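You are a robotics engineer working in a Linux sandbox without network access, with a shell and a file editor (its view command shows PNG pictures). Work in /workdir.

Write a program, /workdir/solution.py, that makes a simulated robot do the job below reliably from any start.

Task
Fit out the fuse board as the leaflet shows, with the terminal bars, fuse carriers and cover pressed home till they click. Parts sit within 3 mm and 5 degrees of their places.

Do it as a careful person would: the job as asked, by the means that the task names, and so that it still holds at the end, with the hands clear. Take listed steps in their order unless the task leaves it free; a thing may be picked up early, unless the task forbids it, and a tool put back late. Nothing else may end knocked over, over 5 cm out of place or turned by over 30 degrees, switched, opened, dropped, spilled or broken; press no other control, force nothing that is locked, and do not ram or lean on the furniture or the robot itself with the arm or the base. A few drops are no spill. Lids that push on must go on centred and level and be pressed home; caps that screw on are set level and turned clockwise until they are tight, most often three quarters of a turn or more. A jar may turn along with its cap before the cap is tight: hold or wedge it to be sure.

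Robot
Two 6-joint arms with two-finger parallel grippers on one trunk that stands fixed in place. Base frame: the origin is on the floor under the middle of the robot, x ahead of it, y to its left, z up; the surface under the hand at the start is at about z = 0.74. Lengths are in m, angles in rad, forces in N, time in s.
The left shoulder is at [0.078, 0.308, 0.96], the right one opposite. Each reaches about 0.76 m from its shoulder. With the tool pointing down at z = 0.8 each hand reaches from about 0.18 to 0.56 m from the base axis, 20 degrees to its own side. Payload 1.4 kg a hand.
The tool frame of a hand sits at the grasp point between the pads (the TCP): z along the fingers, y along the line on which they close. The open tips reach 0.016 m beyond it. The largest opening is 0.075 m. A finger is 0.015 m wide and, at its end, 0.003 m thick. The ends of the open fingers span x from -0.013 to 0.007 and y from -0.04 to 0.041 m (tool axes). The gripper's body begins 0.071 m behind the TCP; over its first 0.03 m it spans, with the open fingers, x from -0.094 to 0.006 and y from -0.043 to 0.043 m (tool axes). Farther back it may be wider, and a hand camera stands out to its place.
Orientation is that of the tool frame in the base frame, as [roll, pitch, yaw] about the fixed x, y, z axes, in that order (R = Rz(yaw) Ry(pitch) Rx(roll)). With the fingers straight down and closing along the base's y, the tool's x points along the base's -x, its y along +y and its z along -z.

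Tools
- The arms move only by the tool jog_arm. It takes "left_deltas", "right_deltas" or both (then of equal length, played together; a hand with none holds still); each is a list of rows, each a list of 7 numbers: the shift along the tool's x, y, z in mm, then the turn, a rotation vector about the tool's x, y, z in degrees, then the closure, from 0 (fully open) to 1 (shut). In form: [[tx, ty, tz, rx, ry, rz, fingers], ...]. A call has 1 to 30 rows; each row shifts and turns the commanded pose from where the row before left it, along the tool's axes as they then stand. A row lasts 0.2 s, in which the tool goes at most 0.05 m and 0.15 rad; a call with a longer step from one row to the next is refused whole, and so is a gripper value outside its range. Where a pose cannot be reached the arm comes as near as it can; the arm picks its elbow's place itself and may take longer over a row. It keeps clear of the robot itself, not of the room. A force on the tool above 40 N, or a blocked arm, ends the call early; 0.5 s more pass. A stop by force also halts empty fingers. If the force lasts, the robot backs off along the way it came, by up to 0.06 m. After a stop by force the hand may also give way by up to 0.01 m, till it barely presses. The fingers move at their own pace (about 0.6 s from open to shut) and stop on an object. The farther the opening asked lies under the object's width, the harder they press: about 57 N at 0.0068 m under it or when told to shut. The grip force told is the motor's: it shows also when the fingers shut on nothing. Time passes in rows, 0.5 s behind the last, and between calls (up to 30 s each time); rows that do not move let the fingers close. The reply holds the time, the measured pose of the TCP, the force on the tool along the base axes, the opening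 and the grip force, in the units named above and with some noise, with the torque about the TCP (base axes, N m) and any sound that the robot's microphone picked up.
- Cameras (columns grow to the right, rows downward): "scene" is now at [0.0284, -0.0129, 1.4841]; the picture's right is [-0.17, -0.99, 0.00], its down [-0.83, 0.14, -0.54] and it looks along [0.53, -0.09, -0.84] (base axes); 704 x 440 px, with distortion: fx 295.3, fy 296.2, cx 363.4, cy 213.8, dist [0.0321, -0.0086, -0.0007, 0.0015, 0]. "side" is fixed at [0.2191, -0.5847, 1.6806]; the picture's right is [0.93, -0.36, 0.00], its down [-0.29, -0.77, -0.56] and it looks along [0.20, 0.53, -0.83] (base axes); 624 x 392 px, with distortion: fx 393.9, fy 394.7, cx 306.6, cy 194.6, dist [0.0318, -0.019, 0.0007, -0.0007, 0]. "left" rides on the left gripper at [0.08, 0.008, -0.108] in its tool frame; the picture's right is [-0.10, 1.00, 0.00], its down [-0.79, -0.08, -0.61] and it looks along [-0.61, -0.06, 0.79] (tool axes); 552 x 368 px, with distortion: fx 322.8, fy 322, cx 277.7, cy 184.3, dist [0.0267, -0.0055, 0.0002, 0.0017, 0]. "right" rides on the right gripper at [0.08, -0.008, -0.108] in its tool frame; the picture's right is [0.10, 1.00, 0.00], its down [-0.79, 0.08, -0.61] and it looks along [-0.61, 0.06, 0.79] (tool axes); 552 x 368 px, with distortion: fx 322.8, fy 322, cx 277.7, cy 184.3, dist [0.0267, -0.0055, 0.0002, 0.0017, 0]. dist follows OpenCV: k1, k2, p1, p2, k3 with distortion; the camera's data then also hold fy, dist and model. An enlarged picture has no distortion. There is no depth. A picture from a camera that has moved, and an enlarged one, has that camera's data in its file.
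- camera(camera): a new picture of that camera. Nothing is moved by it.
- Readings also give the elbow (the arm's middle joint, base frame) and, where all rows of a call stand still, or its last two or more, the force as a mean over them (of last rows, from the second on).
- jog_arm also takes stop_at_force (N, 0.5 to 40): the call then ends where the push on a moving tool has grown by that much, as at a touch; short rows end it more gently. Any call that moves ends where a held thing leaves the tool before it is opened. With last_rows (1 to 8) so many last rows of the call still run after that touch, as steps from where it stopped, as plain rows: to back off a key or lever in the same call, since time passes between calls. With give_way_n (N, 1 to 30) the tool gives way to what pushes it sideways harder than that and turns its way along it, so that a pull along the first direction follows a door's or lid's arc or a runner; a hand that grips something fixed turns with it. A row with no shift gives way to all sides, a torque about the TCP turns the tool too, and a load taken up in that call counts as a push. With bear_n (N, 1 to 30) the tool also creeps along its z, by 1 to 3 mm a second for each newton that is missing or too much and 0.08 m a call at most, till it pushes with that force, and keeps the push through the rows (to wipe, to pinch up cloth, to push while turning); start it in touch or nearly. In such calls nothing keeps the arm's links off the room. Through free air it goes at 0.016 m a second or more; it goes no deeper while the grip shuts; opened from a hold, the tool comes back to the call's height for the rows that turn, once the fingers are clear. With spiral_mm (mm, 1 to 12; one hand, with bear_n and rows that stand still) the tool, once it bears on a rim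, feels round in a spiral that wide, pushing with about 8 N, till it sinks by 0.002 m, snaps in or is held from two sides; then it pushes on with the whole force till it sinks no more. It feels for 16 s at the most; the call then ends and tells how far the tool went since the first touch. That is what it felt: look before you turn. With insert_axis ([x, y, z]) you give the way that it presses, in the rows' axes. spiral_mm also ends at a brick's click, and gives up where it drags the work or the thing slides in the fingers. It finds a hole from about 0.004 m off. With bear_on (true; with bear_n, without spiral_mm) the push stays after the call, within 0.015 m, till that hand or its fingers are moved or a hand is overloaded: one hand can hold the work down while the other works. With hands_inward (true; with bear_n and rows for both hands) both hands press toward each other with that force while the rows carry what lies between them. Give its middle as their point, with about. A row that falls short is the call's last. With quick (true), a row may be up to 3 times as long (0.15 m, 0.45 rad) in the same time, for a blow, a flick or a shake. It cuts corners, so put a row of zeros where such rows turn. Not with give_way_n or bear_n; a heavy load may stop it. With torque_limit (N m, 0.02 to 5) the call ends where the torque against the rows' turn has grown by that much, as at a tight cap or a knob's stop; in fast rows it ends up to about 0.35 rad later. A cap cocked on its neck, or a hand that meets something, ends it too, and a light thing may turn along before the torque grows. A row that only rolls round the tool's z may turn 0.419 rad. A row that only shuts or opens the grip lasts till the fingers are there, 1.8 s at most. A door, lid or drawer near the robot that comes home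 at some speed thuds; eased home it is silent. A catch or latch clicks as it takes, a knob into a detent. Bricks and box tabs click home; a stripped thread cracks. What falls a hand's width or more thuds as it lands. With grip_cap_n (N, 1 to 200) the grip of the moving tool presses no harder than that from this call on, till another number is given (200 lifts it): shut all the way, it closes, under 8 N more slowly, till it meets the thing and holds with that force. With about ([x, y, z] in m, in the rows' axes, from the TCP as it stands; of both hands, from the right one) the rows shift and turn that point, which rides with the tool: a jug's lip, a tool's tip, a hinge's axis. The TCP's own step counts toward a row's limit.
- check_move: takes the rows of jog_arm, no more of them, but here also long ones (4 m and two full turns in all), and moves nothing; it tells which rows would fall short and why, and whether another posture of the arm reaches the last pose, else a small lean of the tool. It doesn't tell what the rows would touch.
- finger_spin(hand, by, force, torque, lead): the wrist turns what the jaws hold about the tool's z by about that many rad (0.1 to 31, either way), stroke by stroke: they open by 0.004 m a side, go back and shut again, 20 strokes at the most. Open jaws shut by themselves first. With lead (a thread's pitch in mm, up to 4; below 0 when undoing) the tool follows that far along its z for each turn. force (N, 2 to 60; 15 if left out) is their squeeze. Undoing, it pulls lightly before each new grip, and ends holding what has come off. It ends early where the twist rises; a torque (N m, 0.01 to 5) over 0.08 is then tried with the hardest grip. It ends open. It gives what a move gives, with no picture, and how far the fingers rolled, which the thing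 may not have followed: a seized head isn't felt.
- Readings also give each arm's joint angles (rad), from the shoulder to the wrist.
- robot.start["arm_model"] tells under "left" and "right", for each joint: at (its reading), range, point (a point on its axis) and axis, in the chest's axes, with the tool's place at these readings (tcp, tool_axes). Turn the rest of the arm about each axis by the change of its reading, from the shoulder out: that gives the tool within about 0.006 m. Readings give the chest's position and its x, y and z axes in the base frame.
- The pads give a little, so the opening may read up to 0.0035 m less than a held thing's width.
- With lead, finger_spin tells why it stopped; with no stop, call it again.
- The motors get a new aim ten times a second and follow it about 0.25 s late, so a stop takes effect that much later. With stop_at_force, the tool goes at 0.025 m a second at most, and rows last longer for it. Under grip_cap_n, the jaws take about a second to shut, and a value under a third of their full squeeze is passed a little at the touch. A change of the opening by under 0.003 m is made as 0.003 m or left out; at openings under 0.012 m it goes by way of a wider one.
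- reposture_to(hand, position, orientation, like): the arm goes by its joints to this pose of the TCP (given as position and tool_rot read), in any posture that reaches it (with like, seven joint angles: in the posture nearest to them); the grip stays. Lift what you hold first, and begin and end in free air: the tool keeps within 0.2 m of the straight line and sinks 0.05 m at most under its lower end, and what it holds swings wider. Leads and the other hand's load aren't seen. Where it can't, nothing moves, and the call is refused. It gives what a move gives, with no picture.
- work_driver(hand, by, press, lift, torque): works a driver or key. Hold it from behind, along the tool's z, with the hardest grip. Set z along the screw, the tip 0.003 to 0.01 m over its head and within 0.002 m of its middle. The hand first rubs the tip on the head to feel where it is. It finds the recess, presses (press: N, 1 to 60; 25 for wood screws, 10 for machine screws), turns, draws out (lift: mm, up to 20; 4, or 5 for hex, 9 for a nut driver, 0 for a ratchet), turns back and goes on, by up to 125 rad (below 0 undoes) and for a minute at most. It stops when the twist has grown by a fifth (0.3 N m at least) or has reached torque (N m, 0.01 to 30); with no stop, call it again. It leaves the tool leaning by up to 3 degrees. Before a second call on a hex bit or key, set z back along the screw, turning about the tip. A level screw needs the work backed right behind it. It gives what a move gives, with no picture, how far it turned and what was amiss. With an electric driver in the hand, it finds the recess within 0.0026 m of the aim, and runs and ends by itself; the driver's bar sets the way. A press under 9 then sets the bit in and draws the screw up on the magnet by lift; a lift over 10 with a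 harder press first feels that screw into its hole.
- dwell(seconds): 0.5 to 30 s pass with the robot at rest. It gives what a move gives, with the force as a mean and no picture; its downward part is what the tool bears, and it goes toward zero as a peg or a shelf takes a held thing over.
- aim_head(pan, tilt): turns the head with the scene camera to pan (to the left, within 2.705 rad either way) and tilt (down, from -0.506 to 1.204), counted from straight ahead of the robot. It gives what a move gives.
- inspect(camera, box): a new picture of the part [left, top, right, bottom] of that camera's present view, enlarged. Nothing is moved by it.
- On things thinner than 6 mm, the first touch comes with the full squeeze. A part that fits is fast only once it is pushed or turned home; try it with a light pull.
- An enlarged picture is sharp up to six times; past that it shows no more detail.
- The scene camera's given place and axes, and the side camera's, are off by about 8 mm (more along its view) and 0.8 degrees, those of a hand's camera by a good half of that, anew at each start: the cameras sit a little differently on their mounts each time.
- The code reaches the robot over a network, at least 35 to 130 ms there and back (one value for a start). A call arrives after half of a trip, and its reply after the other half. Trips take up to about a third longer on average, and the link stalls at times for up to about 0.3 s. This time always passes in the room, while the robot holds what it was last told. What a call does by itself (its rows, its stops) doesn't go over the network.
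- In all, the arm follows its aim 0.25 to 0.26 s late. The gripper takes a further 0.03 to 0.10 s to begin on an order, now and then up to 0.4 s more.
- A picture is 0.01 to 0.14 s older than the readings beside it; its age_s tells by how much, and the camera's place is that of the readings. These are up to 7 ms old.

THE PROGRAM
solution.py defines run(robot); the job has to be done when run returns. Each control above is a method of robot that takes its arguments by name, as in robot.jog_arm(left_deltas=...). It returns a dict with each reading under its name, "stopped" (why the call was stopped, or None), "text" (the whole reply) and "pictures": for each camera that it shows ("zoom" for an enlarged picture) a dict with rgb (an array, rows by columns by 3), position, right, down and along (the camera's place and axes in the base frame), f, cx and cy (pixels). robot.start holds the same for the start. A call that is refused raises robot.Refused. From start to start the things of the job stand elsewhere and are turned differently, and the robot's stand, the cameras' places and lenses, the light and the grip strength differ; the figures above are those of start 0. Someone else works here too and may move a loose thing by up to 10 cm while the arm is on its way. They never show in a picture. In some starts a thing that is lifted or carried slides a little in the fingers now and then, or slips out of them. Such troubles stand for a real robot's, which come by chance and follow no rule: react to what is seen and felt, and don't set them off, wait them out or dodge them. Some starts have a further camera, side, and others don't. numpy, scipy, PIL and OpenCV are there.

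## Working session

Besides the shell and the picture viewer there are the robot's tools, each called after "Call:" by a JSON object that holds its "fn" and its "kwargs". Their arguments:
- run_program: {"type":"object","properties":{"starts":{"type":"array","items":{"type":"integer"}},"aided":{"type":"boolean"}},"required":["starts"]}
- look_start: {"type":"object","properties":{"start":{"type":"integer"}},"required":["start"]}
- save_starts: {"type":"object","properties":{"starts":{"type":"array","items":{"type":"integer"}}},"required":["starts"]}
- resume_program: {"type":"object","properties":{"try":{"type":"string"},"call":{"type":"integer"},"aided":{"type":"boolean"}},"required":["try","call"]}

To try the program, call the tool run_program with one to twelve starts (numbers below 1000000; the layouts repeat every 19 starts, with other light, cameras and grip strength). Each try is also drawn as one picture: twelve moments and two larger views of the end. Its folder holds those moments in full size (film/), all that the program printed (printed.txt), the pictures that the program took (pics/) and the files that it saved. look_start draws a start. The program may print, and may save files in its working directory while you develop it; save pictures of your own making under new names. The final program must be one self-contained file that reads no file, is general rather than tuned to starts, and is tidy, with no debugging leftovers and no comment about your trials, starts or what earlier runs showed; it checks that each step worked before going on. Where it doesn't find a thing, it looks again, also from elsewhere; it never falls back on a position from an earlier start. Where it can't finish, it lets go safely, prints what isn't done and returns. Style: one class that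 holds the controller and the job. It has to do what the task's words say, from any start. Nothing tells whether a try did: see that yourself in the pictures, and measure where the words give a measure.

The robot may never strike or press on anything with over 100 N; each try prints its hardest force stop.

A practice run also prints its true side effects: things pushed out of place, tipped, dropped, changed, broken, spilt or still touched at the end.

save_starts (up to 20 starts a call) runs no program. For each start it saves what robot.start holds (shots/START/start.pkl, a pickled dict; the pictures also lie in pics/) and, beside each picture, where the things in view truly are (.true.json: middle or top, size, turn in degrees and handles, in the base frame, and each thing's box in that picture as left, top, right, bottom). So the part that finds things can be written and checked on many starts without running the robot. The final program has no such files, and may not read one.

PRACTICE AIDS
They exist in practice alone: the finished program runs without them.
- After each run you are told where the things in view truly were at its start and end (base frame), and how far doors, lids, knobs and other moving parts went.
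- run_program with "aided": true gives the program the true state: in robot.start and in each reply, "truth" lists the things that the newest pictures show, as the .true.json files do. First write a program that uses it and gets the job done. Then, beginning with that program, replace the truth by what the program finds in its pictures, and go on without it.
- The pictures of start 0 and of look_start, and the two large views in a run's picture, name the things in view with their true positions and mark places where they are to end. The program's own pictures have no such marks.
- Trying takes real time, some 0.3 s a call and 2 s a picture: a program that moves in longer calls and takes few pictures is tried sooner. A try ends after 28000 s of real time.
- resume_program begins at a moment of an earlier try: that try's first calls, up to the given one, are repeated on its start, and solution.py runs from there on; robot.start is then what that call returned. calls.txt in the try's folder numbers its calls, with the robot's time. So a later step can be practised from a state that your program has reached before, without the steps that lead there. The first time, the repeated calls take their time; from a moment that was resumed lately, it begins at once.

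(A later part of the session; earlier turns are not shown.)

View /workdir/tmp/a.png

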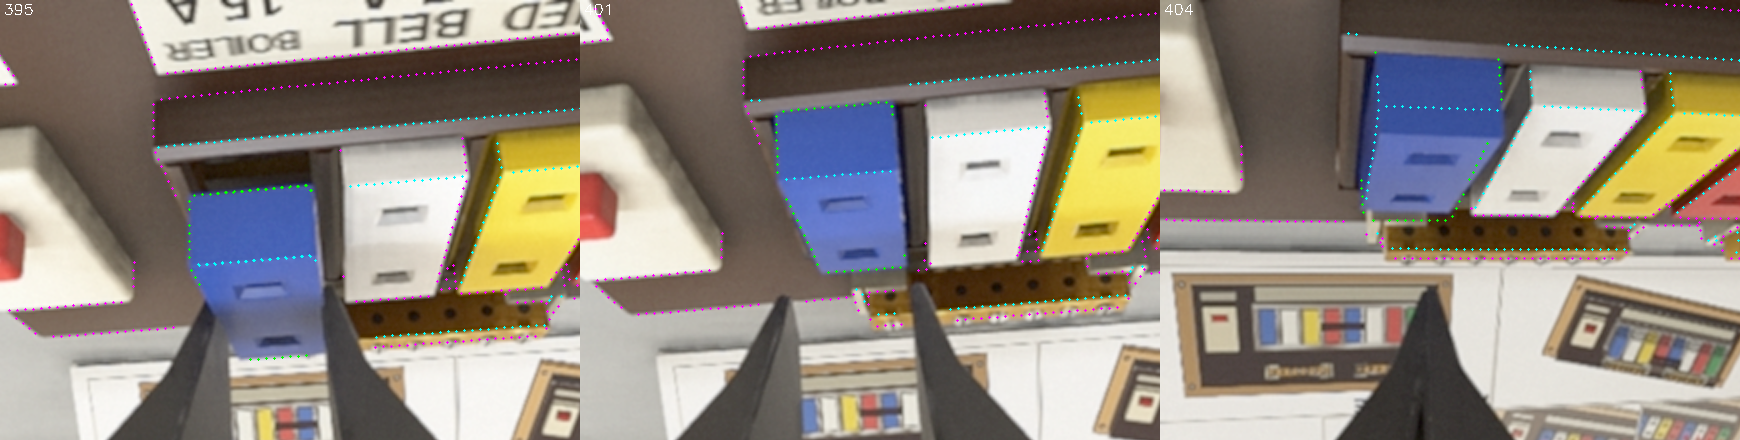

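```bash
cd /workdir; ls; wc -l src/*; cat src/f_job.py
```

```text
build.py
devbase.py
exp.py
kin.py
main.py
n.sh
pics
resume.py
runs
shots
show.py
solution.py
src
start0
tmp
util.py
vis.py
visdev.py
   100 src/a_head.py
   157 src/b_models.py
   280 src/c_vision.py
   147 src/d_find.py
   148 src/d_gone.py
    62 src/dev.py
   219 src/e_arm.py
   788 src/f_job.py
  1901 total
# ---------------------------------------------------------------- the controller and the job

LEANS = (-35, -30, -25, -20, -15, -10, 0, 10, 15, 20, 25, 30, 35, 40, 44, 48, 52, 56, 60, 64, 68)
DOWN = 5.0    # a shield that stands no higher over its seat than this is all the way in
FLEX = 0.45    # mm for each newton by which the arm bends without its readings showing it
AIMS = ((-0.6, 0), (-2.2, 0), (1.2, 0), (-0.6, 2), (-0.6, -2), (-4, 0), (3, 0),
        (-2.5, 2), (-2.5, -2), (1.2, 2), (1.2, -2), (-0.6, 0))    # where to try when a part lands on a rim
NUDGES = ((0, 0), (-4, 0), (4, 0), (0, 2), (0, -2))    # sideways forces that free a part hanging on an edge
PUSHES = (4, 10, 14, 18, 21, 24, 27, 30)    # the forces with which the fingertips press a part home
GRIP_DOUBT = spread((0.6, 1.8, 1.5), (1.5, 1, 1))    # of a part's pose in the hand
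SLIDE_DOUBT = spread((0.3, 5, 4), (9, 1, 1))    # and what is added to that if the part has slid
FREE_PLACES = list(product((360, 405, 470), range(-120, 361, 60)))    # where parts may be put down on the way
FAR = 560.0    # a part that lies farther ahead may be out of a plain grip's reach
SHAKE = (0, 0.5, -0.5, 0.5, -0.5, 0)    # small rolls of the hand, which free the joints from their friction


class FuseBoardJob:
    """Steps that fail raise RuntimeError; the hand then lets go, looks again and tries anew."""

    def __init__(self, robot):
        self.robot = robot
        self.sizes = {name: picture["rgb"].shape[1::-1] for name, picture in robot.start["pictures"].items()}
        self.arms = [make_arm(name, robot.start) for name in ("left", "right")]
        self.seats, self.loose, self.rack, self.mirages, self.doubted = seats(), [], [], [], set()
        self.board = self.leaflet = self.head = self.whole = self.moved = self.working = self.pressed = None
        self.take_readings(robot.start)
        for arm in self.arms:
            arm.aim = arm.read
            arm.eye = inverse(make_view(robot.start["pictures"][arm.name]).told) @ arm.read

    # ------------------------------------------------------------ moving

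    def take_readings(self, reply):
        if self.pressed is not None and any(sound in str(reply.get("heard")) for sound in ("snap", "click")):
            self.pressed.filled = self.pressed.done = True
        for arm in self.arms:
            position, angles, joints = (reply[f"{arm.name}_{key}"] for key in ("position", "tool_rot", "joint angles"))
            arm.posture = dict(position=position, orientation=angles, like=joints)
            arm.read = frame(np.array(position) * 1000, Rotation.from_euler("xyz", angles).as_matrix())
            arm.joints = solve(arm, arm.read, np.array(joints)[JOINTS])[0]
            arm.pose = true_pose(arm, arm.joints)
            arm.opening = reply[f"{arm.name}_opening"] * 1000
            arm.force = np.array(reply[f"{arm.name}_ft_force"]) #DEV

    def send(self, arm, aims=(), pace=30.0, still=0, pushing=False):
        """Leads the command through poses, in rows rounded as the robot rounds them; False if a push is stopped."""
        if arm is not self.moved:
            self.hold_still(arm)
        rows = []
        for aim in aims:
            start, twist = arm.aim, between(arm.aim, aim)
            count = int(max(np.linalg.norm(twist[:3]) / pace, np.linalg.norm(twist[3:]) / 0.12)) + 1
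            for n in range(1, count + 1):
                row = between(arm.aim, start @ step(twist * n / count))
                rows.append([*row[:3].round(1), *np.degrees(row[3:]).round(2), arm.closure])
                arm.aim = arm.aim @ frame(rows[-1][:3]) @ spin(*rows[-1][3:6])
        rows = np.array(rows + [[0] * 6 + [arm.closure]] * still, float).tolist()
        for first in range(0, len(rows), 30):
            reply = self.robot.jog_arm(**{f"{arm.name}_deltas": rows[first:first + 30]})
            self.take_readings(reply)
            if reply["stopped"] or "out of reach" in reply["text"]:
                self.hold_still(arm)
                if pushing and reply["stopped"]:
                    return False
                raise RuntimeError(f"the {arm.name} arm was stopped: {reply['stopped'] or 'out of reach'}")
        return True

    def hold_still(self, arm):
        """A stop of either arm changes the commands of both by unknown amounts; this sets one to its reading."""
        self.moved, arm.aim = arm, arm.read
        with suppress(self.robot.Refused):
            self.take_readings(self.robot.reposture_to(hand=arm.name, **arm.posture))

    def set_fingers(self, arm, opening):
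        arm.closure = float(np.clip(1 - opening / FULL_OPENING, 0, 1))
        for _ in range(3):
            with suppress(RuntimeError):
                return self.send(arm, still=3)
        raise RuntimeError(f"the {arm.name} fingers do not move")

    def reach(self, arm, target):
        joints, room = joints_for(arm, target)
        if room < 2:
            raise RuntimeError(f"the {arm.name} arm cannot reach {target[:3, 3].round()}")
        return joints

    def command(self, arm, target, force=0.0, point=None, aside=(0, 0)):
        """The command that holds the tool at a pose while a point of it pushes down, and perhaps aside."""
        joints = self.reach(arm, target)
        weight = 0 if arm.held is None else KINDS[arm.held.thing.kind].weight
        lead = give(arm, joints, (*aside, weight - force), (0, 0, 0) if point is None else point - target[:3, 3])
        return frame(arm.trim) @ forward(arm, np.clip(joints + lead, arm.low + 0.02, arm.high - 0.02))[0]

    def glide(self, arm, target, pace=10.0, shake=SHAKE):
        """Goes straight to a nearby pose; gives how far the tool stays off, along the base axes."""
        aim = self.command(arm, target)
        self.send(arm, [aim @ spin(z=roll) for roll in shake], pace)
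        return (arm.pose - target)[:3, 3]

    def settle(self, arm, target, within=1.0, pace=10.0, rounds=5):
        """Glides to a pose and trims the command until the tool is there."""
        for count in range(rounds):
            miss = self.glide(arm, target, pace)
            note('  settle', miss) #DEV
            if np.linalg.norm(miss[:2]) < within and abs(miss[2]) < 2 + within:
                break
            arm.trim = np.clip(arm.trim - (0.4 if count else 0.15) * miss, (-4, -4, -4), (4, 4, 12))
        return miss

    def rise(self, arm, height, pace=6.0):
        """Goes straight up, and a little towards the robot if the arm is at full stretch."""
        target = drawn_back(arm, raised(arm.pose, height), 7)
        for _ in range(3):
            if self.glide(arm, target, pace, SHAKE[-3:])[2] > -4:
                break

    def sweep(self, arm, *stations, pace=35.0):
        """A free move by the joints, through these joint angles."""
        path = [solve(arm, arm.aim, arm.joints)[0]]
        for joints in np.clip(stations, arm.low + 0.04, arm.high - 0.04):
            path += list(np.linspace(path[-1], joints, int(np.abs(joints - path[-1]).max() / 0.11) + 2)[1:])
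        arm.trim = np.zeros(3)
        self.send(arm, [forward(arm, joints)[0] for joints in path[1:]], pace)

    def known(self, without=None):
        things = [(thing.model, thing.pose) for thing in self.loose if thing is not without]
        return [(self.board_model(), self.board), self.leaflet, *things]

    def obstacles(self, without=None):
        return self.known(without) + self.rack

    def travel(self, arm, target):
        """Goes to a pose over everything in between, and not along the leaflet at the back."""
        points = hand_points(FULL_OPENING * (1 - arm.closure) if arm.held is None else arm.opening)
        if arm.held is not None:
            points = np.r_[points, apply(arm.held.pose, surface_points(arm.held.model))]
        start, obstacles = arm.pose, self.obstacles()
        drawn = [frame((min(0, 600 - pose[0, 3]), 0, 0)) @ pose for pose in (start, target)]
        way = [start, *drawn, target] if np.linalg.norm((start - target)[:2, 3]) > 60 else [start, target]
        level = min(max(start[2, 3], target[2, 3]), min(start[2, 3], target[2, 3]) + 60)
        floor = TABLE_Z + (62 if len(way) > 2 else 15)
        for lift in (0, 12, 25, 40, 55, 70, 90, 115):
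            stations = [joints_for(arm, drawn_back(arm, raised(pose, max(0, level + lift - pose[2, 3])), 11))[0]
                        for pose in way]
            swept = np.concatenate([apply(true_pose(arm, joints), points)
                                    for a, b in zip(stations, stations[1:])
                                    for joints in np.linspace(a, b, int(np.abs(a - b).max() / 0.04) + 2)])
            if swept[:, 2].min() > floor and clearance(swept, obstacles) > 12:
                break
        pace = 35 if arm.held is None else 25
        if level + lift > start[2, 3] + 10:
            self.sweep(arm, stations[0], pace=pace)
        self.sweep(arm, *stations[1:], pace=pace)
        if np.linalg.norm((true_pose(arm, stations[-1]) - target)[:3, 3]) > 2:
            self.sweep(arm, self.reach(arm, target), pace=15)

    def park(self, arm):
        """Takes the hand out of the head camera's view and out of the other hand's way."""
        target = pointing((170, arm.side * 540, 950), arm.side * 45)
        if self.board is None:
            self.sweep(arm, self.reach(arm, target))
        elif np.linalg.norm((arm.pose - target)[:3, 3]) > 60:
            self.travel(arm, target)

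    def approach(self, arm, target, opening):
        """Parks the other hand and brings this one, empty, to a pose."""
        self.park(self.arms[arm is self.arms[0]])
        self.working, arm.closure = arm, float(1 - opening / FULL_OPENING)
        self.travel(arm, target)

    def bear(self, arm, target, force, point=None, aside=(0, 0)):
        """Pushes a point down with a force; gives how far the tool is off the target."""
        aim = self.command(arm, target, force, point, aside)
        kept_up = self.send(arm, [aim @ spin(z=roll) for roll in SHAKE[-3:]], pace=10, pushing=True)
        miss = (arm.pose - target)[:3, 3] + (0, 0, FLEX * force * kept_up)
        note('bear', force, np.array(aside, float), arm.force, miss, between(target, arm.pose)[3:] * 57.3, self.pressed and self.pressed.done) #DEV
        return miss

    def strength(self, arm, target, point):
        """The hardest push that the arm can keep up in this pose."""
        return MOST_GIVE / np.abs(give(arm, joints_for(arm, target)[0], (0, 0, -1), point - target[:3, 3])).max()

    # ------------------------------------------------------------ seeing

    def picture(self, camera, box=None):
        box = (0, 0, *self.sizes[camera]) if box is None else box
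        return make_view(self.robot.inspect(camera=camera, box=[int(side) for side in box])["pictures"]["zoom"])

    def zoom_on(self, name, whole, camera, middle, reach):
        """An enlarged part of a camera's whole picture that holds the table this far round a point."""
        box = np.array(list(product((-1, 1), (-1, 1), (0, 1)))) * (*reach, 50) + (*middle[:2], TABLE_Z)
        pixels = project(whole, apply(inverse(camera), box))
        low, high = np.clip(pixels.min(0), 0, whole.size - 30), np.clip(pixels.max(0), 30, whole.size)
        return self.picture(name, np.minimum([*low, *high], self.sizes[name] * 2))

    def board_model(self, without=None):
        blocks = board_blocks()
        for seat in self.seats:
            if seat.filled and seat is not without:
                shape = KINDS[seat.kind]
                size = np.abs(seat.pose[:3, :3] @ shape.size)
                blocks.append(block(*apply(seat.pose, (0, 0, shape.base)), size, seat.colour, shape.radius, 0.4))
        return solid(blocks)

    def find_the_board(self):
        """Finds the board, from it the head camera's true pose, and the leaflet behind it."""
        for pan, tilt in ((0.0, 0.95), (0.15, 0.9), (-0.15, 1.0)):
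            self.take_readings(self.robot.aim_head(pan=pan, tilt=tilt))
            self.whole = self.picture("scene")
            rough = find_board(self.whole)
            if rough is None:
                continue
            view = self.zoom_on("scene", self.whole, self.whole.told, rough[:3, 3], (110, 215))
            fit = locate(view, self.board_model(), inverse(view.told) @ rough, spread(8, 1.5))
            if fit.quality > 0.5:
                board = levelled(view.told @ fit.pose, TABLE_Z)
                self.head = board @ inverse(fit.pose)
                self.leaflet = find_leaflet(self.whole, self.head, board)
                if self.leaflet is not None:
                    self.board = board
                    return
        raise RuntimeError("the board and its leaflet are not to be seen")

    def unseen(self):
        """The kinds and colours of the parts that are neither on the board nor known to lie elsewhere."""
        wanted = Counter((seat.kind, seat.colour) for seat in self.seats if not seat.filled)
        return list((wanted - Counter((thing.kind, thing.colour) for thing in self.loose)).elements())

    def chart(self, views, camera, spared=()):
        """The map of some pictures without the things that are known already, save their boxes of some colours."""
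        views, spared = [copied(view) for view in views], [RGB[colour] for colour in spared]
        for view, (model, pose) in product(views, self.known()):
            for span, colour in zip(model.span, model.colour):
                if tuple(colour) not in spared:
                    hide(view, apply(inverse(camera) @ pose, list(product(*span))), 1)
        return table_map(views, camera)

    def take_stock(self, name, whole, camera, views, untouched=()):
        """Adds the parts that a camera's pictures show; it looks closely at those that may have fallen."""
        for thing in find_parts(self.chart(views, camera), self.unseen(), self.mirages):
            if (thing.kind, thing.colour) not in self.doubted or any(same_place(thing, other) for other in untouched):
                self.loose.append(thing)
            elif thing.kind == "cover":
                thing.flat, thing.doubt = False, ASKEW_DOUBT
                self.loose.append(thing)
        note('stock', len(self.loose), self.unseen()) #DEV
        for kind, colour in (part for part in self.unseen() if part in self.doubted and part[0] != "cover"):
            chart = self.chart(views, camera, ("wood", "housing"))
            things = [discount(examine(self.zoom_on(name, whole, camera, point, (60, 60)), chart, kind, colour, point,
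                                       self.obstacles()), self.mirages) for point in patches(chart, colour)]
< truncated lines 280-538 >
        miss = self.settle(arm, target, 1.2, pace=3, rounds=4)
        if miss[2] > 3.2:
            raise RuntimeError(f"the fingers do not get down beside the {thing.colour} {thing.kind}")
        self.set_fingers(arm, 0)
        note('gripped', miss, arm.opening) #DEV
        held = frame(-miss @ target[:3, :3] * (1, 0, 1)) @ inverse(take.hold)
        if plan.spot is None:
            after, rest = make_thing(thing.kind, thing.colour, thing.pose, thing.ground), arm.joints
        else:
            after = make_thing(thing.kind, thing.colour, plan.spot)
            rest = joints_for(arm, plan.spot @ plan.turned @ inverse(held))[0]
        arm.held = Record(thing=after, model=part_model(thing.kind, thing.colour), width=take.width,
                          pose=held, gripped=held, rest=rest)
        after.handled = True
        if not self.holds(arm):
            arm.held = None
            self.set_fingers(arm, max(take.opening, arm.opening + 6))
            raise RuntimeError(f"the fingers missed the {thing.colour} {thing.kind}")
        self.loose = [other for other in self.loose if other is not thing]
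        self.send(arm, [self.command(arm, drawn_back(arm, raised(arm.pose, KINDS[thing.kind].below + rise), 5))
                        for rise in (3, 8, 14, 22)], pace=5)
        if not self.holds(arm):
            raise RuntimeError(f"the {thing.colour} {thing.kind} has slipped out of the hand")
        return True

    def let_go(self, arm, target, slack):
        """Keeps the part lightly down on its place, opens the fingers a little and takes them straight up."""
        with suppress(RuntimeError):
            self.send(arm, [self.command(arm, target, 1.2)], pace=15)
        note('eased', (arm.pose - target)[:3, 3]) #DEV
        held, arm.held = arm.held, None
        self.set_fingers(arm, held.width + slack)
        self.rise(arm, depth_of_grip(held.model, target @ held.pose, target, held.width) + 16, pace=4)

    def put_down(self, arm):
        """Stands the held part on its resting place on the table, or in the rack's slots."""
        thing, below, goal = arm.held.thing, KINDS[arm.held.thing.kind].below, true_pose(arm, arm.held.rest)
        self.travel(arm, drawn_back(arm, raised(goal, below + 22), 9))
        for offset in AIMS if thing.ground == "wood" else [(0, 0)]:
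            target = drawn_back(arm, frame((*offset, 0)) @ goal, 5)
            self.settle(arm, drawn_back(arm, raised(target, below + 8), 5), 1.0 if thing.ground == "wood" else 3.0)
            self.glide(arm, target, pace=2)
            if self.bear(arm, target, 2)[2] < 9:
                break
        thing.pose = levelled(arm.pose @ arm.held.pose, thing.pose[2, 3])
        self.loose.append(thing)
        self.let_go(arm, target, 10)

    def drag(self, plan):
        """Hooks a part from behind with the shut fingers and draws it along the table."""
        arm, thing = plan.arm, plan.thing
        arm.goal = thing.pose @ plan.grip
        self.approach(arm, drawn_back(arm, raised(arm.goal, 30), 11), 0)
        pose = self.sight_loose(arm, thing)
        if joints_for(arm, raised(pose @ plan.grip, 10))[1] < 2.5:
            return
        self.settle(arm, raised(pose @ plan.grip, 14), 2.0)
        target = self.sight_loose(arm, thing, pose) @ plan.grip
        self.glide(arm, target, pace=3)
        note('hooked', (arm.pose - target)[:3, 3]) #DEV
        self.send(arm, [self.command(arm, frame(plan.shift * share) @ target, 1.5) for share in np.linspace(0, 1, 8)],
                  pace=6)
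        note('dragged', (arm.pose - target)[:3, 3], arm.force) #DEV
        self.rise(arm, 30)
        thing.pose = frame(plan.shift) @ thing.pose
        self.sight_loose(arm, thing)

    def line_up(self, arm, place, height):
        """Holds the part true over a place; gives the tool's pose for the part at that place."""
        for count in range(4):
            over, within = (height, 1.0) if count else (height + 5, 2.5)
            self.settle(arm, raised(place @ inverse(arm.held.pose), over), within)
            view = self.look(arm)
            seen = self.sight_held(arm, view)
            board = self.sight_board(arm, view, apply(arm.eye @ arm.held.pose, corners(arm.held.model)))
            if seen and board is not None and count:
                note('off', (self.board @ inverse(board) @ arm.eye @ arm.held.pose - place)[:3, 3]) #DEV
                break
        target = place @ inverse(arm.held.pose)
        if np.linalg.norm((arm.pose - target)[:2, 3]) > 1:
            self.settle(arm, raised(target, height))
        return target

    def press_in(self, arm, target, seat):
        """Lowers the held part into its seat and presses it down; the seat is filled if it goes in."""
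        shape, self.pressed = KINDS[seat.kind], seat
        point = apply(target @ arm.held.pose, (0, 0, shape.base + shape.size[2] / 2))
        self.glide(arm, target, pace=2)
        height = self.bear(arm, target, 4, point)[2]
        if height > shape.caught:
            return
        most = max(1.25 * self.strength(arm, target, point), 11)
        for force in (force for force in shape.pushes if force <= most and not seat.done):
            for aside in NUDGES:
                height = self.bear(arm, target, force, point, aside)[2]
                if height < shape.firm or seat.done:
                    break
        seat.filled = seat.done or height < shape.firm

    def insert(self, seat, plan):
        """Fits the held part into its seat, trying all round the aim if it lands on a rim."""
        arm, shape, place = plan.arm, KINDS[seat.kind], self.board @ seat.pose @ plan.turned
        target = arm.goal = place @ inverse(arm.held.pose)
        mishaps = 0
        for offset in AIMS:
            try:
                if np.linalg.norm((arm.pose - target)[:2, 3]) > 20:
                    self.travel(arm, raised(target, shape.entry + 16))
                target = self.line_up(arm, frame((*offset, 0)) @ place, shape.entry + 6)
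                self.press_in(arm, target, seat)
            except RuntimeError as mishap:
                note('mishap', mishap) #DEV
                print(f"{seat.name}: {mishap}")
                arm.held.pose, mishaps = arm.held.gripped, mishaps + 1
                if not seat.filled:
                    self.retreat(arm)
            if seat.filled or not self.holds(arm) or mishaps == 4:
                break
        if not seat.filled:
            raise RuntimeError(f"the {seat.name} is not in")
        self.let_go(arm, target, shape.release)
        if seat.kind == "shield":
            seat.done = self.lies_flat(arm, seat)

    def plan_push(self, seat, gripping):
        """The arm, tool pose and opening with which a part in its seat can be pressed hardest, and the point."""
        place, shape = self.board @ seat.pose, KINDS[seat.kind]
        point, leans = apply(place, (0, 0, shape.press[0])), range(0, 50, 5)
        if gripping:
            ways = [(raised(place @ grasp(seat.kind, lean, flip), 5), shape.size[0] + slack)
                    for lean, flip, slack in product(leans, (0, 180), (16, 6))]
        else:
            ways = [(poking(point, yaw, lean), shape.press[1]) for lean, yaw in product(leans, (-30, -15, 0, 15, 30))]
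        around = [(self.board_model(seat), self.board), *self.obstacles()[1:]]
        return cheapest(Record(arm=arm, target=target, opening=opening, point=point,
                               cost=0.3 * self.strain(arm, raised(target, 4), opening, around) - 0.1 * opening
                               + 4 * (arm is not self.working) - self.strength(arm, target, point))
                        for arm, (target, opening) in product(self.arms, ways))

    def push_home(self, seat):
        """Presses a part that lies in its seat, ever harder until it clicks.

        The fingertips do that from above; but they can tip a tall carrier over, so that is gripped if it will serve.
        """
        gripping = seat.kind == "carrier" and seat.pushed % 3 < 2
        plan = self.plan_push(seat, gripping)
        arm, target, seat.pushed = plan.arm, plan.target, seat.pushed + 1
        note('== push', seat.name, arm.name, gripping, plan.opening, between(pointing(plan.point), target)[3:] * 57.3, self.strength(arm, target, plan.point)) #DEV
        arm.goal, over = target, 14 + 6 * gripping
        self.approach(arm, raised(target, over + 14), plan.opening)
        pose = self.sight_seated(arm, seat)
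        if seat.kind == "carrier" and pose is not None:
            target = frame(self.board[:3, 0] * apply(pose, (0, 0, top_of(seat.kind)))[0]) @ target
        self.settle(arm, raised(target, over), 1.0)
        self.pressed = seat
        first = self.glide(arm, target, pace=3)
        note('down', first) #DEV
        most = min(1.4 * self.strength(arm, target, plan.point) + 2, PUSHES[-1]) * (first[2] < 5 or not gripping)
        try:
            if gripping and most:
                self.set_fingers(arm, 0)
            for force in (force for force in PUSHES if force <= most):
                miss = self.bear(arm, target, force, plan.point)
                seat.done |= seat.kind == "shield" and miss[2] < DOWN
                leeway = 8 if gripping or seat.kind == "cover" else 3, 4 + 0.2 * force
                drift = np.abs((miss - first) @ self.board[:3, :2]) / leeway
                if seat.done or drift.max() > 1 or not -8 < miss[2] < 13:
                    break
        finally:
            eased = self.command(arm, raised(plan.target, -3 * gripping), 1.2 * gripping)
            self.send(arm, [eased], pace=15, pushing=True)
            self.set_fingers(arm, plan.opening)
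        self.rise(arm, over + 11, pace=4)
        if not seat.done:
            raise RuntimeError(f"the {seat.name} does not click")

    def fill(self, seat):
        """Gets a fitting part into a seat, by way of the table if it lies awkwardly."""
        shape = KINDS[seat.kind]
        for _ in range(8):
            things = [thing for thing in self.loose if (thing.kind, thing.colour) == (seat.kind, seat.colour)]
            if not things:
                raise RuntimeError(f"there is no {seat.colour} {seat.kind} to be seen")
            settings = self.ways_to_set(things[0], self.board @ seat.pose, self.hands(*shape.leans), shape.tilts)
            slants = () if shape.tilts else shape.slants
            takings = [self.ways_to_take(thing, thing.pose, settings, slants) for thing in things]
            if plan := cheapest(self.plan(thing, ways, settings) for thing, ways in zip(things, takings)):
                note('==', seat.name, plan.arm.name, plan.take.lean, plan.take.roll, plan.take.skew, plan.take.opening, plan.cost, 'tilt', np.degrees(np.arcsin(plan.turned[2, 0]))) #DEV
                if self.pick(plan):
                    return self.insert(seat, plan)
                continue
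            upright = [thing for thing in things if turns_left(seat.kind, thing.pose) == 0]
            far = [thing for thing in things if thing.pose[0, 3] > FAR and abs(thing.pose[2, 1]) < 0.3]
            if plan := (cheapest(self.plan_relay(thing, settings) for thing in upright)
                        or cheapest(self.plan_turn(thing, settings) for thing in things if seat.kind != "cover")
                        or cheapest(self.plan_relay(thing, settings) for thing in far if seat.kind == "bar")):
                note('== move', plan.thing.pose[:3, 3], plan.thing.pose[2, :3], plan.arm.name, getattr(plan.take, 'way', None) or (plan.take.lean, plan.take.roll, plan.take.skew), plan.take.opening, plan.cost, 'to', plan.spot[:3, 3], plan.spot[2, :3], (plan.thing.pose @ plan.take.grip)[:3, 2], (plan.spot @ plan.turned @ plan.take.hold)[:3, 2]) #DEV
                if self.pick(plan):
                    self.put_down(plan.arm)
                    if plan.thing.pose[2, 2] < 0.99 or plan.spot[2, 2] < 0.99:
                        self.survey()
            elif plan := cheapest(self.plan_drag(thing) for thing in far):
                note('== drag', plan.thing.pose[:2, 3], plan.arm.name, plan.shift) #DEV
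                self.drag(plan)
            else:
                break
        self.mirages += [thing.pose for thing in things]
        raise RuntimeError(f"the {seat.colour} {seat.kind} cannot be got at")

    def prepare(self):
        for arm in self.arms:
            self.calibrate_camera(arm)
            self.park(arm)
        self.find_the_board()
        for arm in self.arms:
            self.calibrate_arm(arm)
        self.survey()

    def retreat(self, arm):
        """Lifts the hand clear, also through the stops that friction causes at full stretch."""
        target = drawn_back(arm, raised(arm.pose, 30), 16)
        for _ in range(6):
            with suppress(RuntimeError):
                self.glide(arm, target, 6, [0])
                return

    def free_hand(self):
        """After a mishap: lifts the working hand clear and puts what it holds back where that came from."""
        arm, self.pressed = self.working, None
        if arm is not None:
            self.retreat(arm)
            if self.holds(arm):
                self.put_down(arm)
            elif arm.held is not None:
                self.loose.append(arm.held.thing)
            arm.held = None

    def persist(self, seat, task, state):
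        """Works on a seat until it is in this state, looking the table over again after each mishap."""
        self.mirages = []
        for arm in self.arms:
            arm.failures = []
        for attempt in range(7):
            try:
                if attempt:
                    self.free_hand()
                    self.survey()
                if not getattr(seat, state):
                    task(seat)
                self.pressed = None
                return
            except (RuntimeError, self.robot.Refused) as mishap:
                note('MISHAP', mishap) #DEV
                print(f"{seat.name}: {mishap}")
                if self.working is not None:
                    self.working.failures.append(self.working.goal)
        raise RuntimeError(f"the {seat.name} could not be fitted")

    def run(self):
        try:
            self.prepare()
            for seat in self.seats:
                self.persist(seat, self.fill, "filled")
                self.persist(seat, self.push_home, "done")
        except Exception as mishap:
            note(__import__('traceback').format_exc()) #DEV
            print(f"Stopping: {mishap}.")
            for _ in range(3):
                with suppress(RuntimeError, self.robot.Refused):
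                    self.free_hand()
        for arm in self.arms:
            with suppress(RuntimeError, self.robot.Refused):
                self.park(arm)
        missing = [seat.name for seat in self.seats if not seat.done]
        print("Not done: " + ", ".join(missing) + "." if missing else "The fuse board is fitted out.")


def run(robot):
    FuseBoardJob(robot).run()
```

```bash
cd /workdir; sed -n 280,540p src/f_job.py
```

```text
            self.sweep(arm, self.reach(arm, pointing((x, arm.side * y, 930), 0, lean)))
            view = self.picture(arm.name)
            pictures.append(view.rgb)
            view.rgb = np.max(pictures, 0)
            found = [find_apex(view, pixel) for pixel in project(view, apply(arm.eye, tips))]
            if len(pictures) >= 3 and all(pixel is not None for pixel in found):
                result = least_squares(misfit, np.zeros(6))
                note('eye', result.x * DEG, result.cost) #DEV
                if result.cost < 1.0:
                    arm.eye = arm.eye @ step(result.x)
                    return
        raise RuntimeError(f"the {arm.name} fingertips are not to be seen")

    def calibrate_arm(self, arm):
        """Looks at the board from several postures to learn the arm's errors."""
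        self.park(self.arms[arm is self.arms[0]])
        good = 0
        for x, y, z, yaw, lean in ((80, -60, 160, 0, 15), (30, -30, 125, 0, 35), (110, -40, 120, 75, -20),
                                   (100, -70, 140, -25, 10), (60, -50, 170, 20, 25), (20, -80, 150, 0, 20)):
            target = pointing(apply(self.board, (-arm.side * x, y, z)), arm.side * yaw, lean)
            self.sweep(arm, self.reach(arm, drawn_back(arm, target, 14)))
            good += self.sight_board(arm, self.look(arm), tries=1200 if good else 3000) is not None
            if good == 3:
                return
        raise RuntimeError(f"the {arm.name} camera does not make out the board")

    def look(self, arm):
        view = self.picture(arm.name)
        hide_hand(view, arm.eye, arm.opening)
        return view

    def sight_board(self, arm, view, covered=(), tries=800):
        """Learns from the board where the arm is; gives the board's pose in the camera's frame, or None."""
        view = copied(view)
        if len(covered):
            hide(view, covered, 6)
        doubt, tool = tool_doubt(arm), inverse(self.board) @ arm.pose
        fit = locate(view, self.board_model(), arm.eye @ inverse(tool), carried(doubt, tool), tries=tries)
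        seen = self.board @ inverse(fit.pose) @ arm.eye
        cov, surprise = carried(fit.cov, inverse(seen) @ self.board), between(arm.pose, seen)
        note('board', fit.match, fit.quality, surprise * DEG, np.sqrt(np.diag(cov)) * DEG) #DEV
        if fit.match < 0.5 or fit.quality < 0.45 or surprise @ np.linalg.solve(doubt + cov, surprise) > 50:
            return None
        learn(arm, seen, cov)
        arm.pose = true_pose(arm, arm.joints)
        return fit.pose

    def sight_loose(self, arm, thing, closely=None):
        """A loose part's pose as this arm has to reckon with it here; closely: its pose in the last sighting."""
        view, camera, lie = self.look(arm), arm.eye @ inverse(arm.pose), lie_of(thing.pose)
        around = self.known(thing) if thing.ground == "wood" else self.obstacles(thing)
        others = [(model, camera @ place) for model, place in around
                  if np.linalg.norm((place - thing.pose)[:2, 3]) < 90 + 0.9 * model.span.max()]
        doubt = carried(tool_doubt(arm), inverse(thing.pose @ lie) @ arm.pose) + thing.doubt
        guesses = [] if closely is None else [(closely, spread(1.5, (0.4, 0.4, 2) if thing.flat else 2))]
        for pose, cov in (*guesses, (thing.pose, doubt)):
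            fit = locate_part(view, turned_model(thing.model, lie), camera @ pose @ lie, cov, others, tries=600)
            note('loose', fit.match, fit.quality, between(camera @ pose @ lie, fit.pose) * DEG) #DEV
            if fit.quality > 0.45 and fit.match + fit.quality > 0.95:
                pose = inverse(camera) @ fit.pose @ lie.T
                pose = levelled(pose) if thing.flat else pose
                thing.pose = raised(pose, thing.pose[2, 3] - pose[2, 3])
                return pose
        self.mirages.append(thing.pose)
        raise RuntimeError(f"the {thing.colour} {thing.kind} is not where it was")

    def sight_held(self, arm, view):
        """Measures anew how the part lies in the hand, where it may have slid; tells whether it was made out."""
        held = arm.held
        others = [(self.board_model(), arm.eye @ inverse(arm.pose) @ self.board)]
        near = locate(view, held.model, arm.eye @ held.gripped, GRIP_DOUBT, others, tries=500)
        far = locate_part(view, held.model, arm.eye @ held.gripped, GRIP_DOUBT + SLIDE_DOUBT, others, tries=500)
        for fit in near, far: note('held', fit.match, fit.quality, between(arm.eye @ held.gripped, fit.pose) * DEG) #DEV
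        fit = far if far.match + far.quality > near.match + near.quality + 0.22 else near
        if fit.quality > 0.4:
            held.pose = inverse(arm.eye) @ fit.pose
        return fit.quality > 0.4

    def sight_seated(self, arm, seat):
        """The pose, in its seat's frame, of a part that has been let go there; None if it is not made out."""
        view, model = self.look(arm), part_model(seat.kind, seat.colour)
        place = arm.eye @ inverse(arm.pose) @ self.board @ seat.pose
        board = self.sight_board(arm, view, apply(raised(place, 2), corners(model)[::len(model.span)]))
        board = place @ inverse(seat.pose) if board is None else board
        for doubt in spread((0.8, 1, 2.5), (4, 3, 1)), spread((3, 1.5, 2.5), (4, 9, 1)):
            fit = locate(view, model, board @ raised(seat.pose, 1), doubt, [(self.board_model(seat), board)], tries=500)
            note('seated', fit.match, fit.quality, between(board @ seat.pose, fit.pose) * DEG) #DEV
            if fit.quality > 0.4:
                return inverse(board @ seat.pose) @ fit.pose
        return None

    def lies_flat(self, arm, seat):
        pose = self.sight_seated(arm, seat)
        return pose is not None and np.linalg.norm(pose[:3, 3]) < 2.5 and pose[2, 2] > np.cos(np.radians(4))

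    # ------------------------------------------------------------ planning

    def strain(self, arm, tool, opening, obstacles, least_room=9):
        """A cost for a tool pose, from the room that joints and hand have and from mishaps at like poses."""
        points = apply(tool, hand_points(opening))
        if points[:, 2].min() < TABLE_Z - 3.5 or np.linalg.norm(apply(tool, WRIST) - arm.points[0]) > WRIST_REACH:
            return np.inf
        room = joints_for(arm, raised(tool, 10))[1]
        gap = clearance(points, obstacles) if room > least_room else 0
        shunned = sum(15 + 25 * (np.linalg.norm(between(pose, tool)[3:]) < 0.15)
                      for pose in arm.failures if np.linalg.norm((pose - tool)[:3, 3]) < 30)
        return np.inf if gap < 0.5 else 0.15 * max(0, 22 - room) ** 2 + 8 * max(0, 3 - gap) + shunned

    def hands(self, least=-90, most=90):
        return [(number, lean) for number in (0, 1) for lean in LEANS if least <= lean <= most]

    def ways_to_take(self, thing, pose, hands, slants=()):
        """The best grip on a thing at this pose, for each (arm's number, lean) that has one."""
        around, points, ways = self.obstacles(thing), surface_points(thing.model), {}
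        slants = slants if pose[2, 2] > 0.999 else ()
        slants = [(0, 0), *dict.fromkeys((a * roll, b * skew) for roll, skew in slants for a in (-1, 1) for b in (-1, 1)
                                         if clearance(apply(pose @ spin(z=b * skew), points), around) > 4)]
        for hand, (roll, skew), flip, slack in product(hands, slants, (0, 180), (14, 8)):
            cost, best = 1.5 * abs(roll) + 0.7 * abs(skew) + 14 - slack, ways.get(hand, Record(cost=np.inf))
            if cost < best.cost:
                grip = grasp(thing.kind, hand[1], flip, roll, skew)
                opening = opening_for(thing.kind, hand[1], roll, skew, slack)
                cost += self.strain(self.arms[hand[0]], pose @ grip, opening, around)
                if cost < best.cost:
                    ways[hand] = Record(cost=cost, grip=grip, hold=grasp(thing.kind, hand[1]),
                                        width=KINDS[thing.kind].size[0], opening=opening)
                    ways[hand].roll, ways[hand].skew, ways[hand].lean = roll, skew, hand[1] #DEV
        return ways

    def ways_to_set(self, thing, goal, hands, tilts=()):
        """The best turn of a held thing at its goal, for each (arm's number, lean) that has one."""
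        width, around, ways = KINDS[thing.kind].size[0], self.obstacles(thing), {}
        for (number, lean), flip, tilt in product(hands, (0, 180), both_ways(tilts)):
            turned = spin(z=flip) @ frame((0, 0, 0.09 * abs(tilt))) @ spin(y=tilt)
            tool = raised(goal @ turned @ grasp(thing.kind, lean), 3)
            cost = self.strain(self.arms[number], tool, width + 2, around) + 3 * abs(tilt) + 0.5 * abs(lean - 5)
            if cost < ways.get((number, lean), Record(cost=np.inf)).cost:
                ways[number, lean] = Record(cost=cost, turned=turned)
        return ways

    def plan(self, thing, takings, settings):
        """The best pair of a way to take a thing and a way to set it down, or None."""
        return cheapest(Record(thing=thing, arm=self.arms[hand[0]], take=take, spot=None, turned=settings[hand].turned,
                               cost=take.cost + settings[hand].cost + 10 * (self.arms[hand[0]] is not self.working))
                        for hand, take in takings.items() if hand in settings)

    def plan_relay(self, thing, settings):
        """A plan that takes a thing, lying as it does, to a free spot from where it could be fitted if upright."""
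        shape, middle, lie = KINDS[thing.kind], middle_of(thing.kind), lie_of(thing.pose)
        upright, (width, _, height) = middle @ lie @ inverse(middle), shape.size @ np.abs(lie[:3, :3])
        takings = self.ways_to_take(thing, thing.pose @ upright, self.hands(), shape.slants)
        hands = sorted(takings, key=lambda hand: takings[hand].cost + 0.5 * abs(hand[1]))[:3]
        around, points, plans = self.obstacles(thing), surface_points(thing.model), []
        for place, yaw in product(FREE_PLACES, (-90, -45, 0, 45)) if hands else ():
            spot = frame((*place, TABLE_Z + shape.below + (height - shape.size[2]) / 2)) @ spin(z=yaw)
            if clearance(apply(spot, points), around) > 25:
                there = self.plan(thing, takings, self.ways_to_set(thing, spot, hands))
                onward = there and self.plan(thing, self.ways_to_take(thing, spot, settings), settings)
                if onward:
                    there.spot, there.turned = spot @ inverse(upright), upright @ there.turned @ inverse(upright)
                    there.cost += onward.cost + 0.03 * np.linalg.norm((spot - thing.pose)[:2, 3])
                    plans.append(there)
        for take in takings.values():
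            take.grip, take.hold = upright @ take.grip, upright @ take.hold
            take.width, take.opening = width, min(take.opening + width - take.width, FULL_OPENING)
        return cheapest(plans)

    def ways_to_turn(self, thing, pose, places, most):
        """Plans, the best first, that lay a thing down at some place with at most so many turns left to do."""
        around, plans = self.obstacles(thing), []
        for rest, arm in product(resting_poses(thing.kind), self.arms):
            turns, takings = turns_left(thing.kind, rest), {}
            for take in all_grips(thing.kind) if turns <= most else ():
                cost = take.cost + sum(awkwardness(end @ take.grip, take.opening) for end in (pose, rest))
                best = takings.get(take.way, (np.inf,))[0]
                if cost < best and (cost := cost + self.strain(arm, pose @ take.grip, take.opening, around, 13)) < best:
                    takings[take.way] = cost, take
            takings = sorted(takings.values(), key=lambda pair: pair[0])[:6]
            for place, yaw in product(places, range(0, 360, 30)):
                spot = frame((*place, 0)) @ spin(z=yaw) @ rest
                plans.append(cheapest(
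                    Record(thing=thing, arm=arm, take=take, spot=spot, turned=np.eye(4), place=place, turns=turns,
                           cost=cost + 50 * turns + self.strain(arm, spot @ take.grip, take.opening, around, 13))
                    for cost, take in takings))
        return sorted((plan for plan in plans if plan and plan.cost < np.inf), key=lambda plan: plan.cost)

    def plan_turn(self, thing, settings):
        """A plan that lays a fallen or hemmed-in part down where it can be fitted from, or else turned further."""
        around = self.obstacles(thing)
        places = [place for place in FREE_PLACES if clearance(np.array([(*place, TABLE_Z + 8)]), around, 50) == 50]
        places = sorted(places, key=lambda place: np.linalg.norm(place - thing.pose[:2, 3]))[:7]
        plans = self.ways_to_turn(thing, thing.pose, places, turns_left(thing.kind, thing.pose) + (not thing.flat))[:80]
        for plan in plans:
            if self.plan(thing, self.ways_to_take(thing, plan.spot, settings), settings):
                return plan
        return next((plan for plan in plans if self.ways_to_turn(thing, plan.spot, [plan.place], plan.turns - 1)), None)

    def plan_drag(self, thing):
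        """A plan that hooks a far part from behind and draws it nearer along the table."""
        around, plans, near_enough = self.obstacles(thing), [], min(660, thing.pose[0, 3] - 60)
        for arm, lean, flip, beyond in product(self.arms, range(-58, 59, 4), (0, 180), (10, 7, 4)):
            lie = lie_of(thing.pose) @ spin(z=flip)
            grip, back = hook(thing.kind, lie, lean, beyond), -np.sign(lean) * levelled(thing.pose @ lie)[:3, 0]
            cost = self.strain(arm, thing.pose @ grip, 0, around, 4) if abs(lean) > 20 else np.inf
            for length in range(15, 151, 15) if cost < np.inf else ():
                pose = frame(back * length) @ thing.pose
                if (clearance(apply(pose, surface_points(thing.model)), around) < 18
                        or self.strain(arm, pose @ grip, 0, around, 4) == np.inf):
                    break
                effort = cost + 0.5 * abs(lean) - 3 * beyond + 0.1 * length
                plans.append(Record(thing=thing, arm=arm, grip=grip, shift=back * length,
                                    cost=effort + max(pose[0, 3], near_enough)))
        return cheapest(plans)

    # ------------------------------------------------------------ handling parts

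    def holds(self, arm):
        return arm.held is not None and abs(arm.opening + 1 - arm.held.width) < 3

    def pick(self, plan):
        """Takes a part and lifts it; gives False if, seen from near, it calls for another plan."""
        arm, thing, take = plan.arm, plan.thing, plan.take
        arm.goal = thing.pose @ take.grip
        over = depth_of_grip(thing.model, thing.pose, arm.goal, take.width) + 9
        self.approach(arm, drawn_back(arm, raised(arm.goal, over + 16), 9), take.opening)
        pose = self.sight_loose(arm, thing)
        if joints_for(arm, raised(pose @ take.grip, 10))[1] < 6:
            return False
        self.settle(arm, drawn_back(arm, raised(pose @ take.grip, over), 5), 2.0)
        target, thing.handled = self.sight_loose(arm, thing, pose) @ take.grip, True
        miss = self.settle(arm, target, 1.2, pace=3, rounds=4)
        if miss[2] > 3.2:
            raise RuntimeError(f"the fingers do not get down beside the {thing.colour} {thing.kind}")
        self.set_fingers(arm, 0)
        note('gripped', miss, arm.opening) #DEV
        held = frame(-miss @ target[:3, :3] * (1, 0, 1)) @ inverse(take.hold)
        if plan.spot is None:
            after, rest = make_thing(thing.kind, thing.colour, thing.pose, thing.ground), arm.joints
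        else:
            after = make_thing(thing.kind, thing.colour, plan.spot)
            rest = joints_for(arm, plan.spot @ plan.turned @ inverse(held))[0]
        arm.held = Record(thing=after, model=part_model(thing.kind, thing.colour), width=take.width,
                          pose=held, gripped=held, rest=rest)
        after.handled = True
        if not self.holds(arm):
            arm.held = None
            self.set_fingers(arm, max(take.opening, arm.opening + 6))
            raise RuntimeError(f"the fingers missed the {thing.colour} {thing.kind}")
        self.loose = [other for other in self.loose if other is not thing]
        self.send(arm, [self.command(arm, drawn_back(arm, raised(arm.pose, KINDS[thing.kind].below + rise), 5))
                        for rise in (3, 8, 14, 22)], pace=5)
        if not self.holds(arm):
            raise RuntimeError(f"the {thing.colour} {thing.kind} has slipped out of the hand")
        return True

    def let_go(self, arm, target, slack):
        """Keeps the part lightly down on its place, opens the fingers a little and takes them straight up."""
        with suppress(RuntimeError):
            self.send(arm, [self.command(arm, target, 1.2)], pace=15)
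        note('eased', (arm.pose - target)[:3, 3]) #DEV
        held, arm.held = arm.held, None
```

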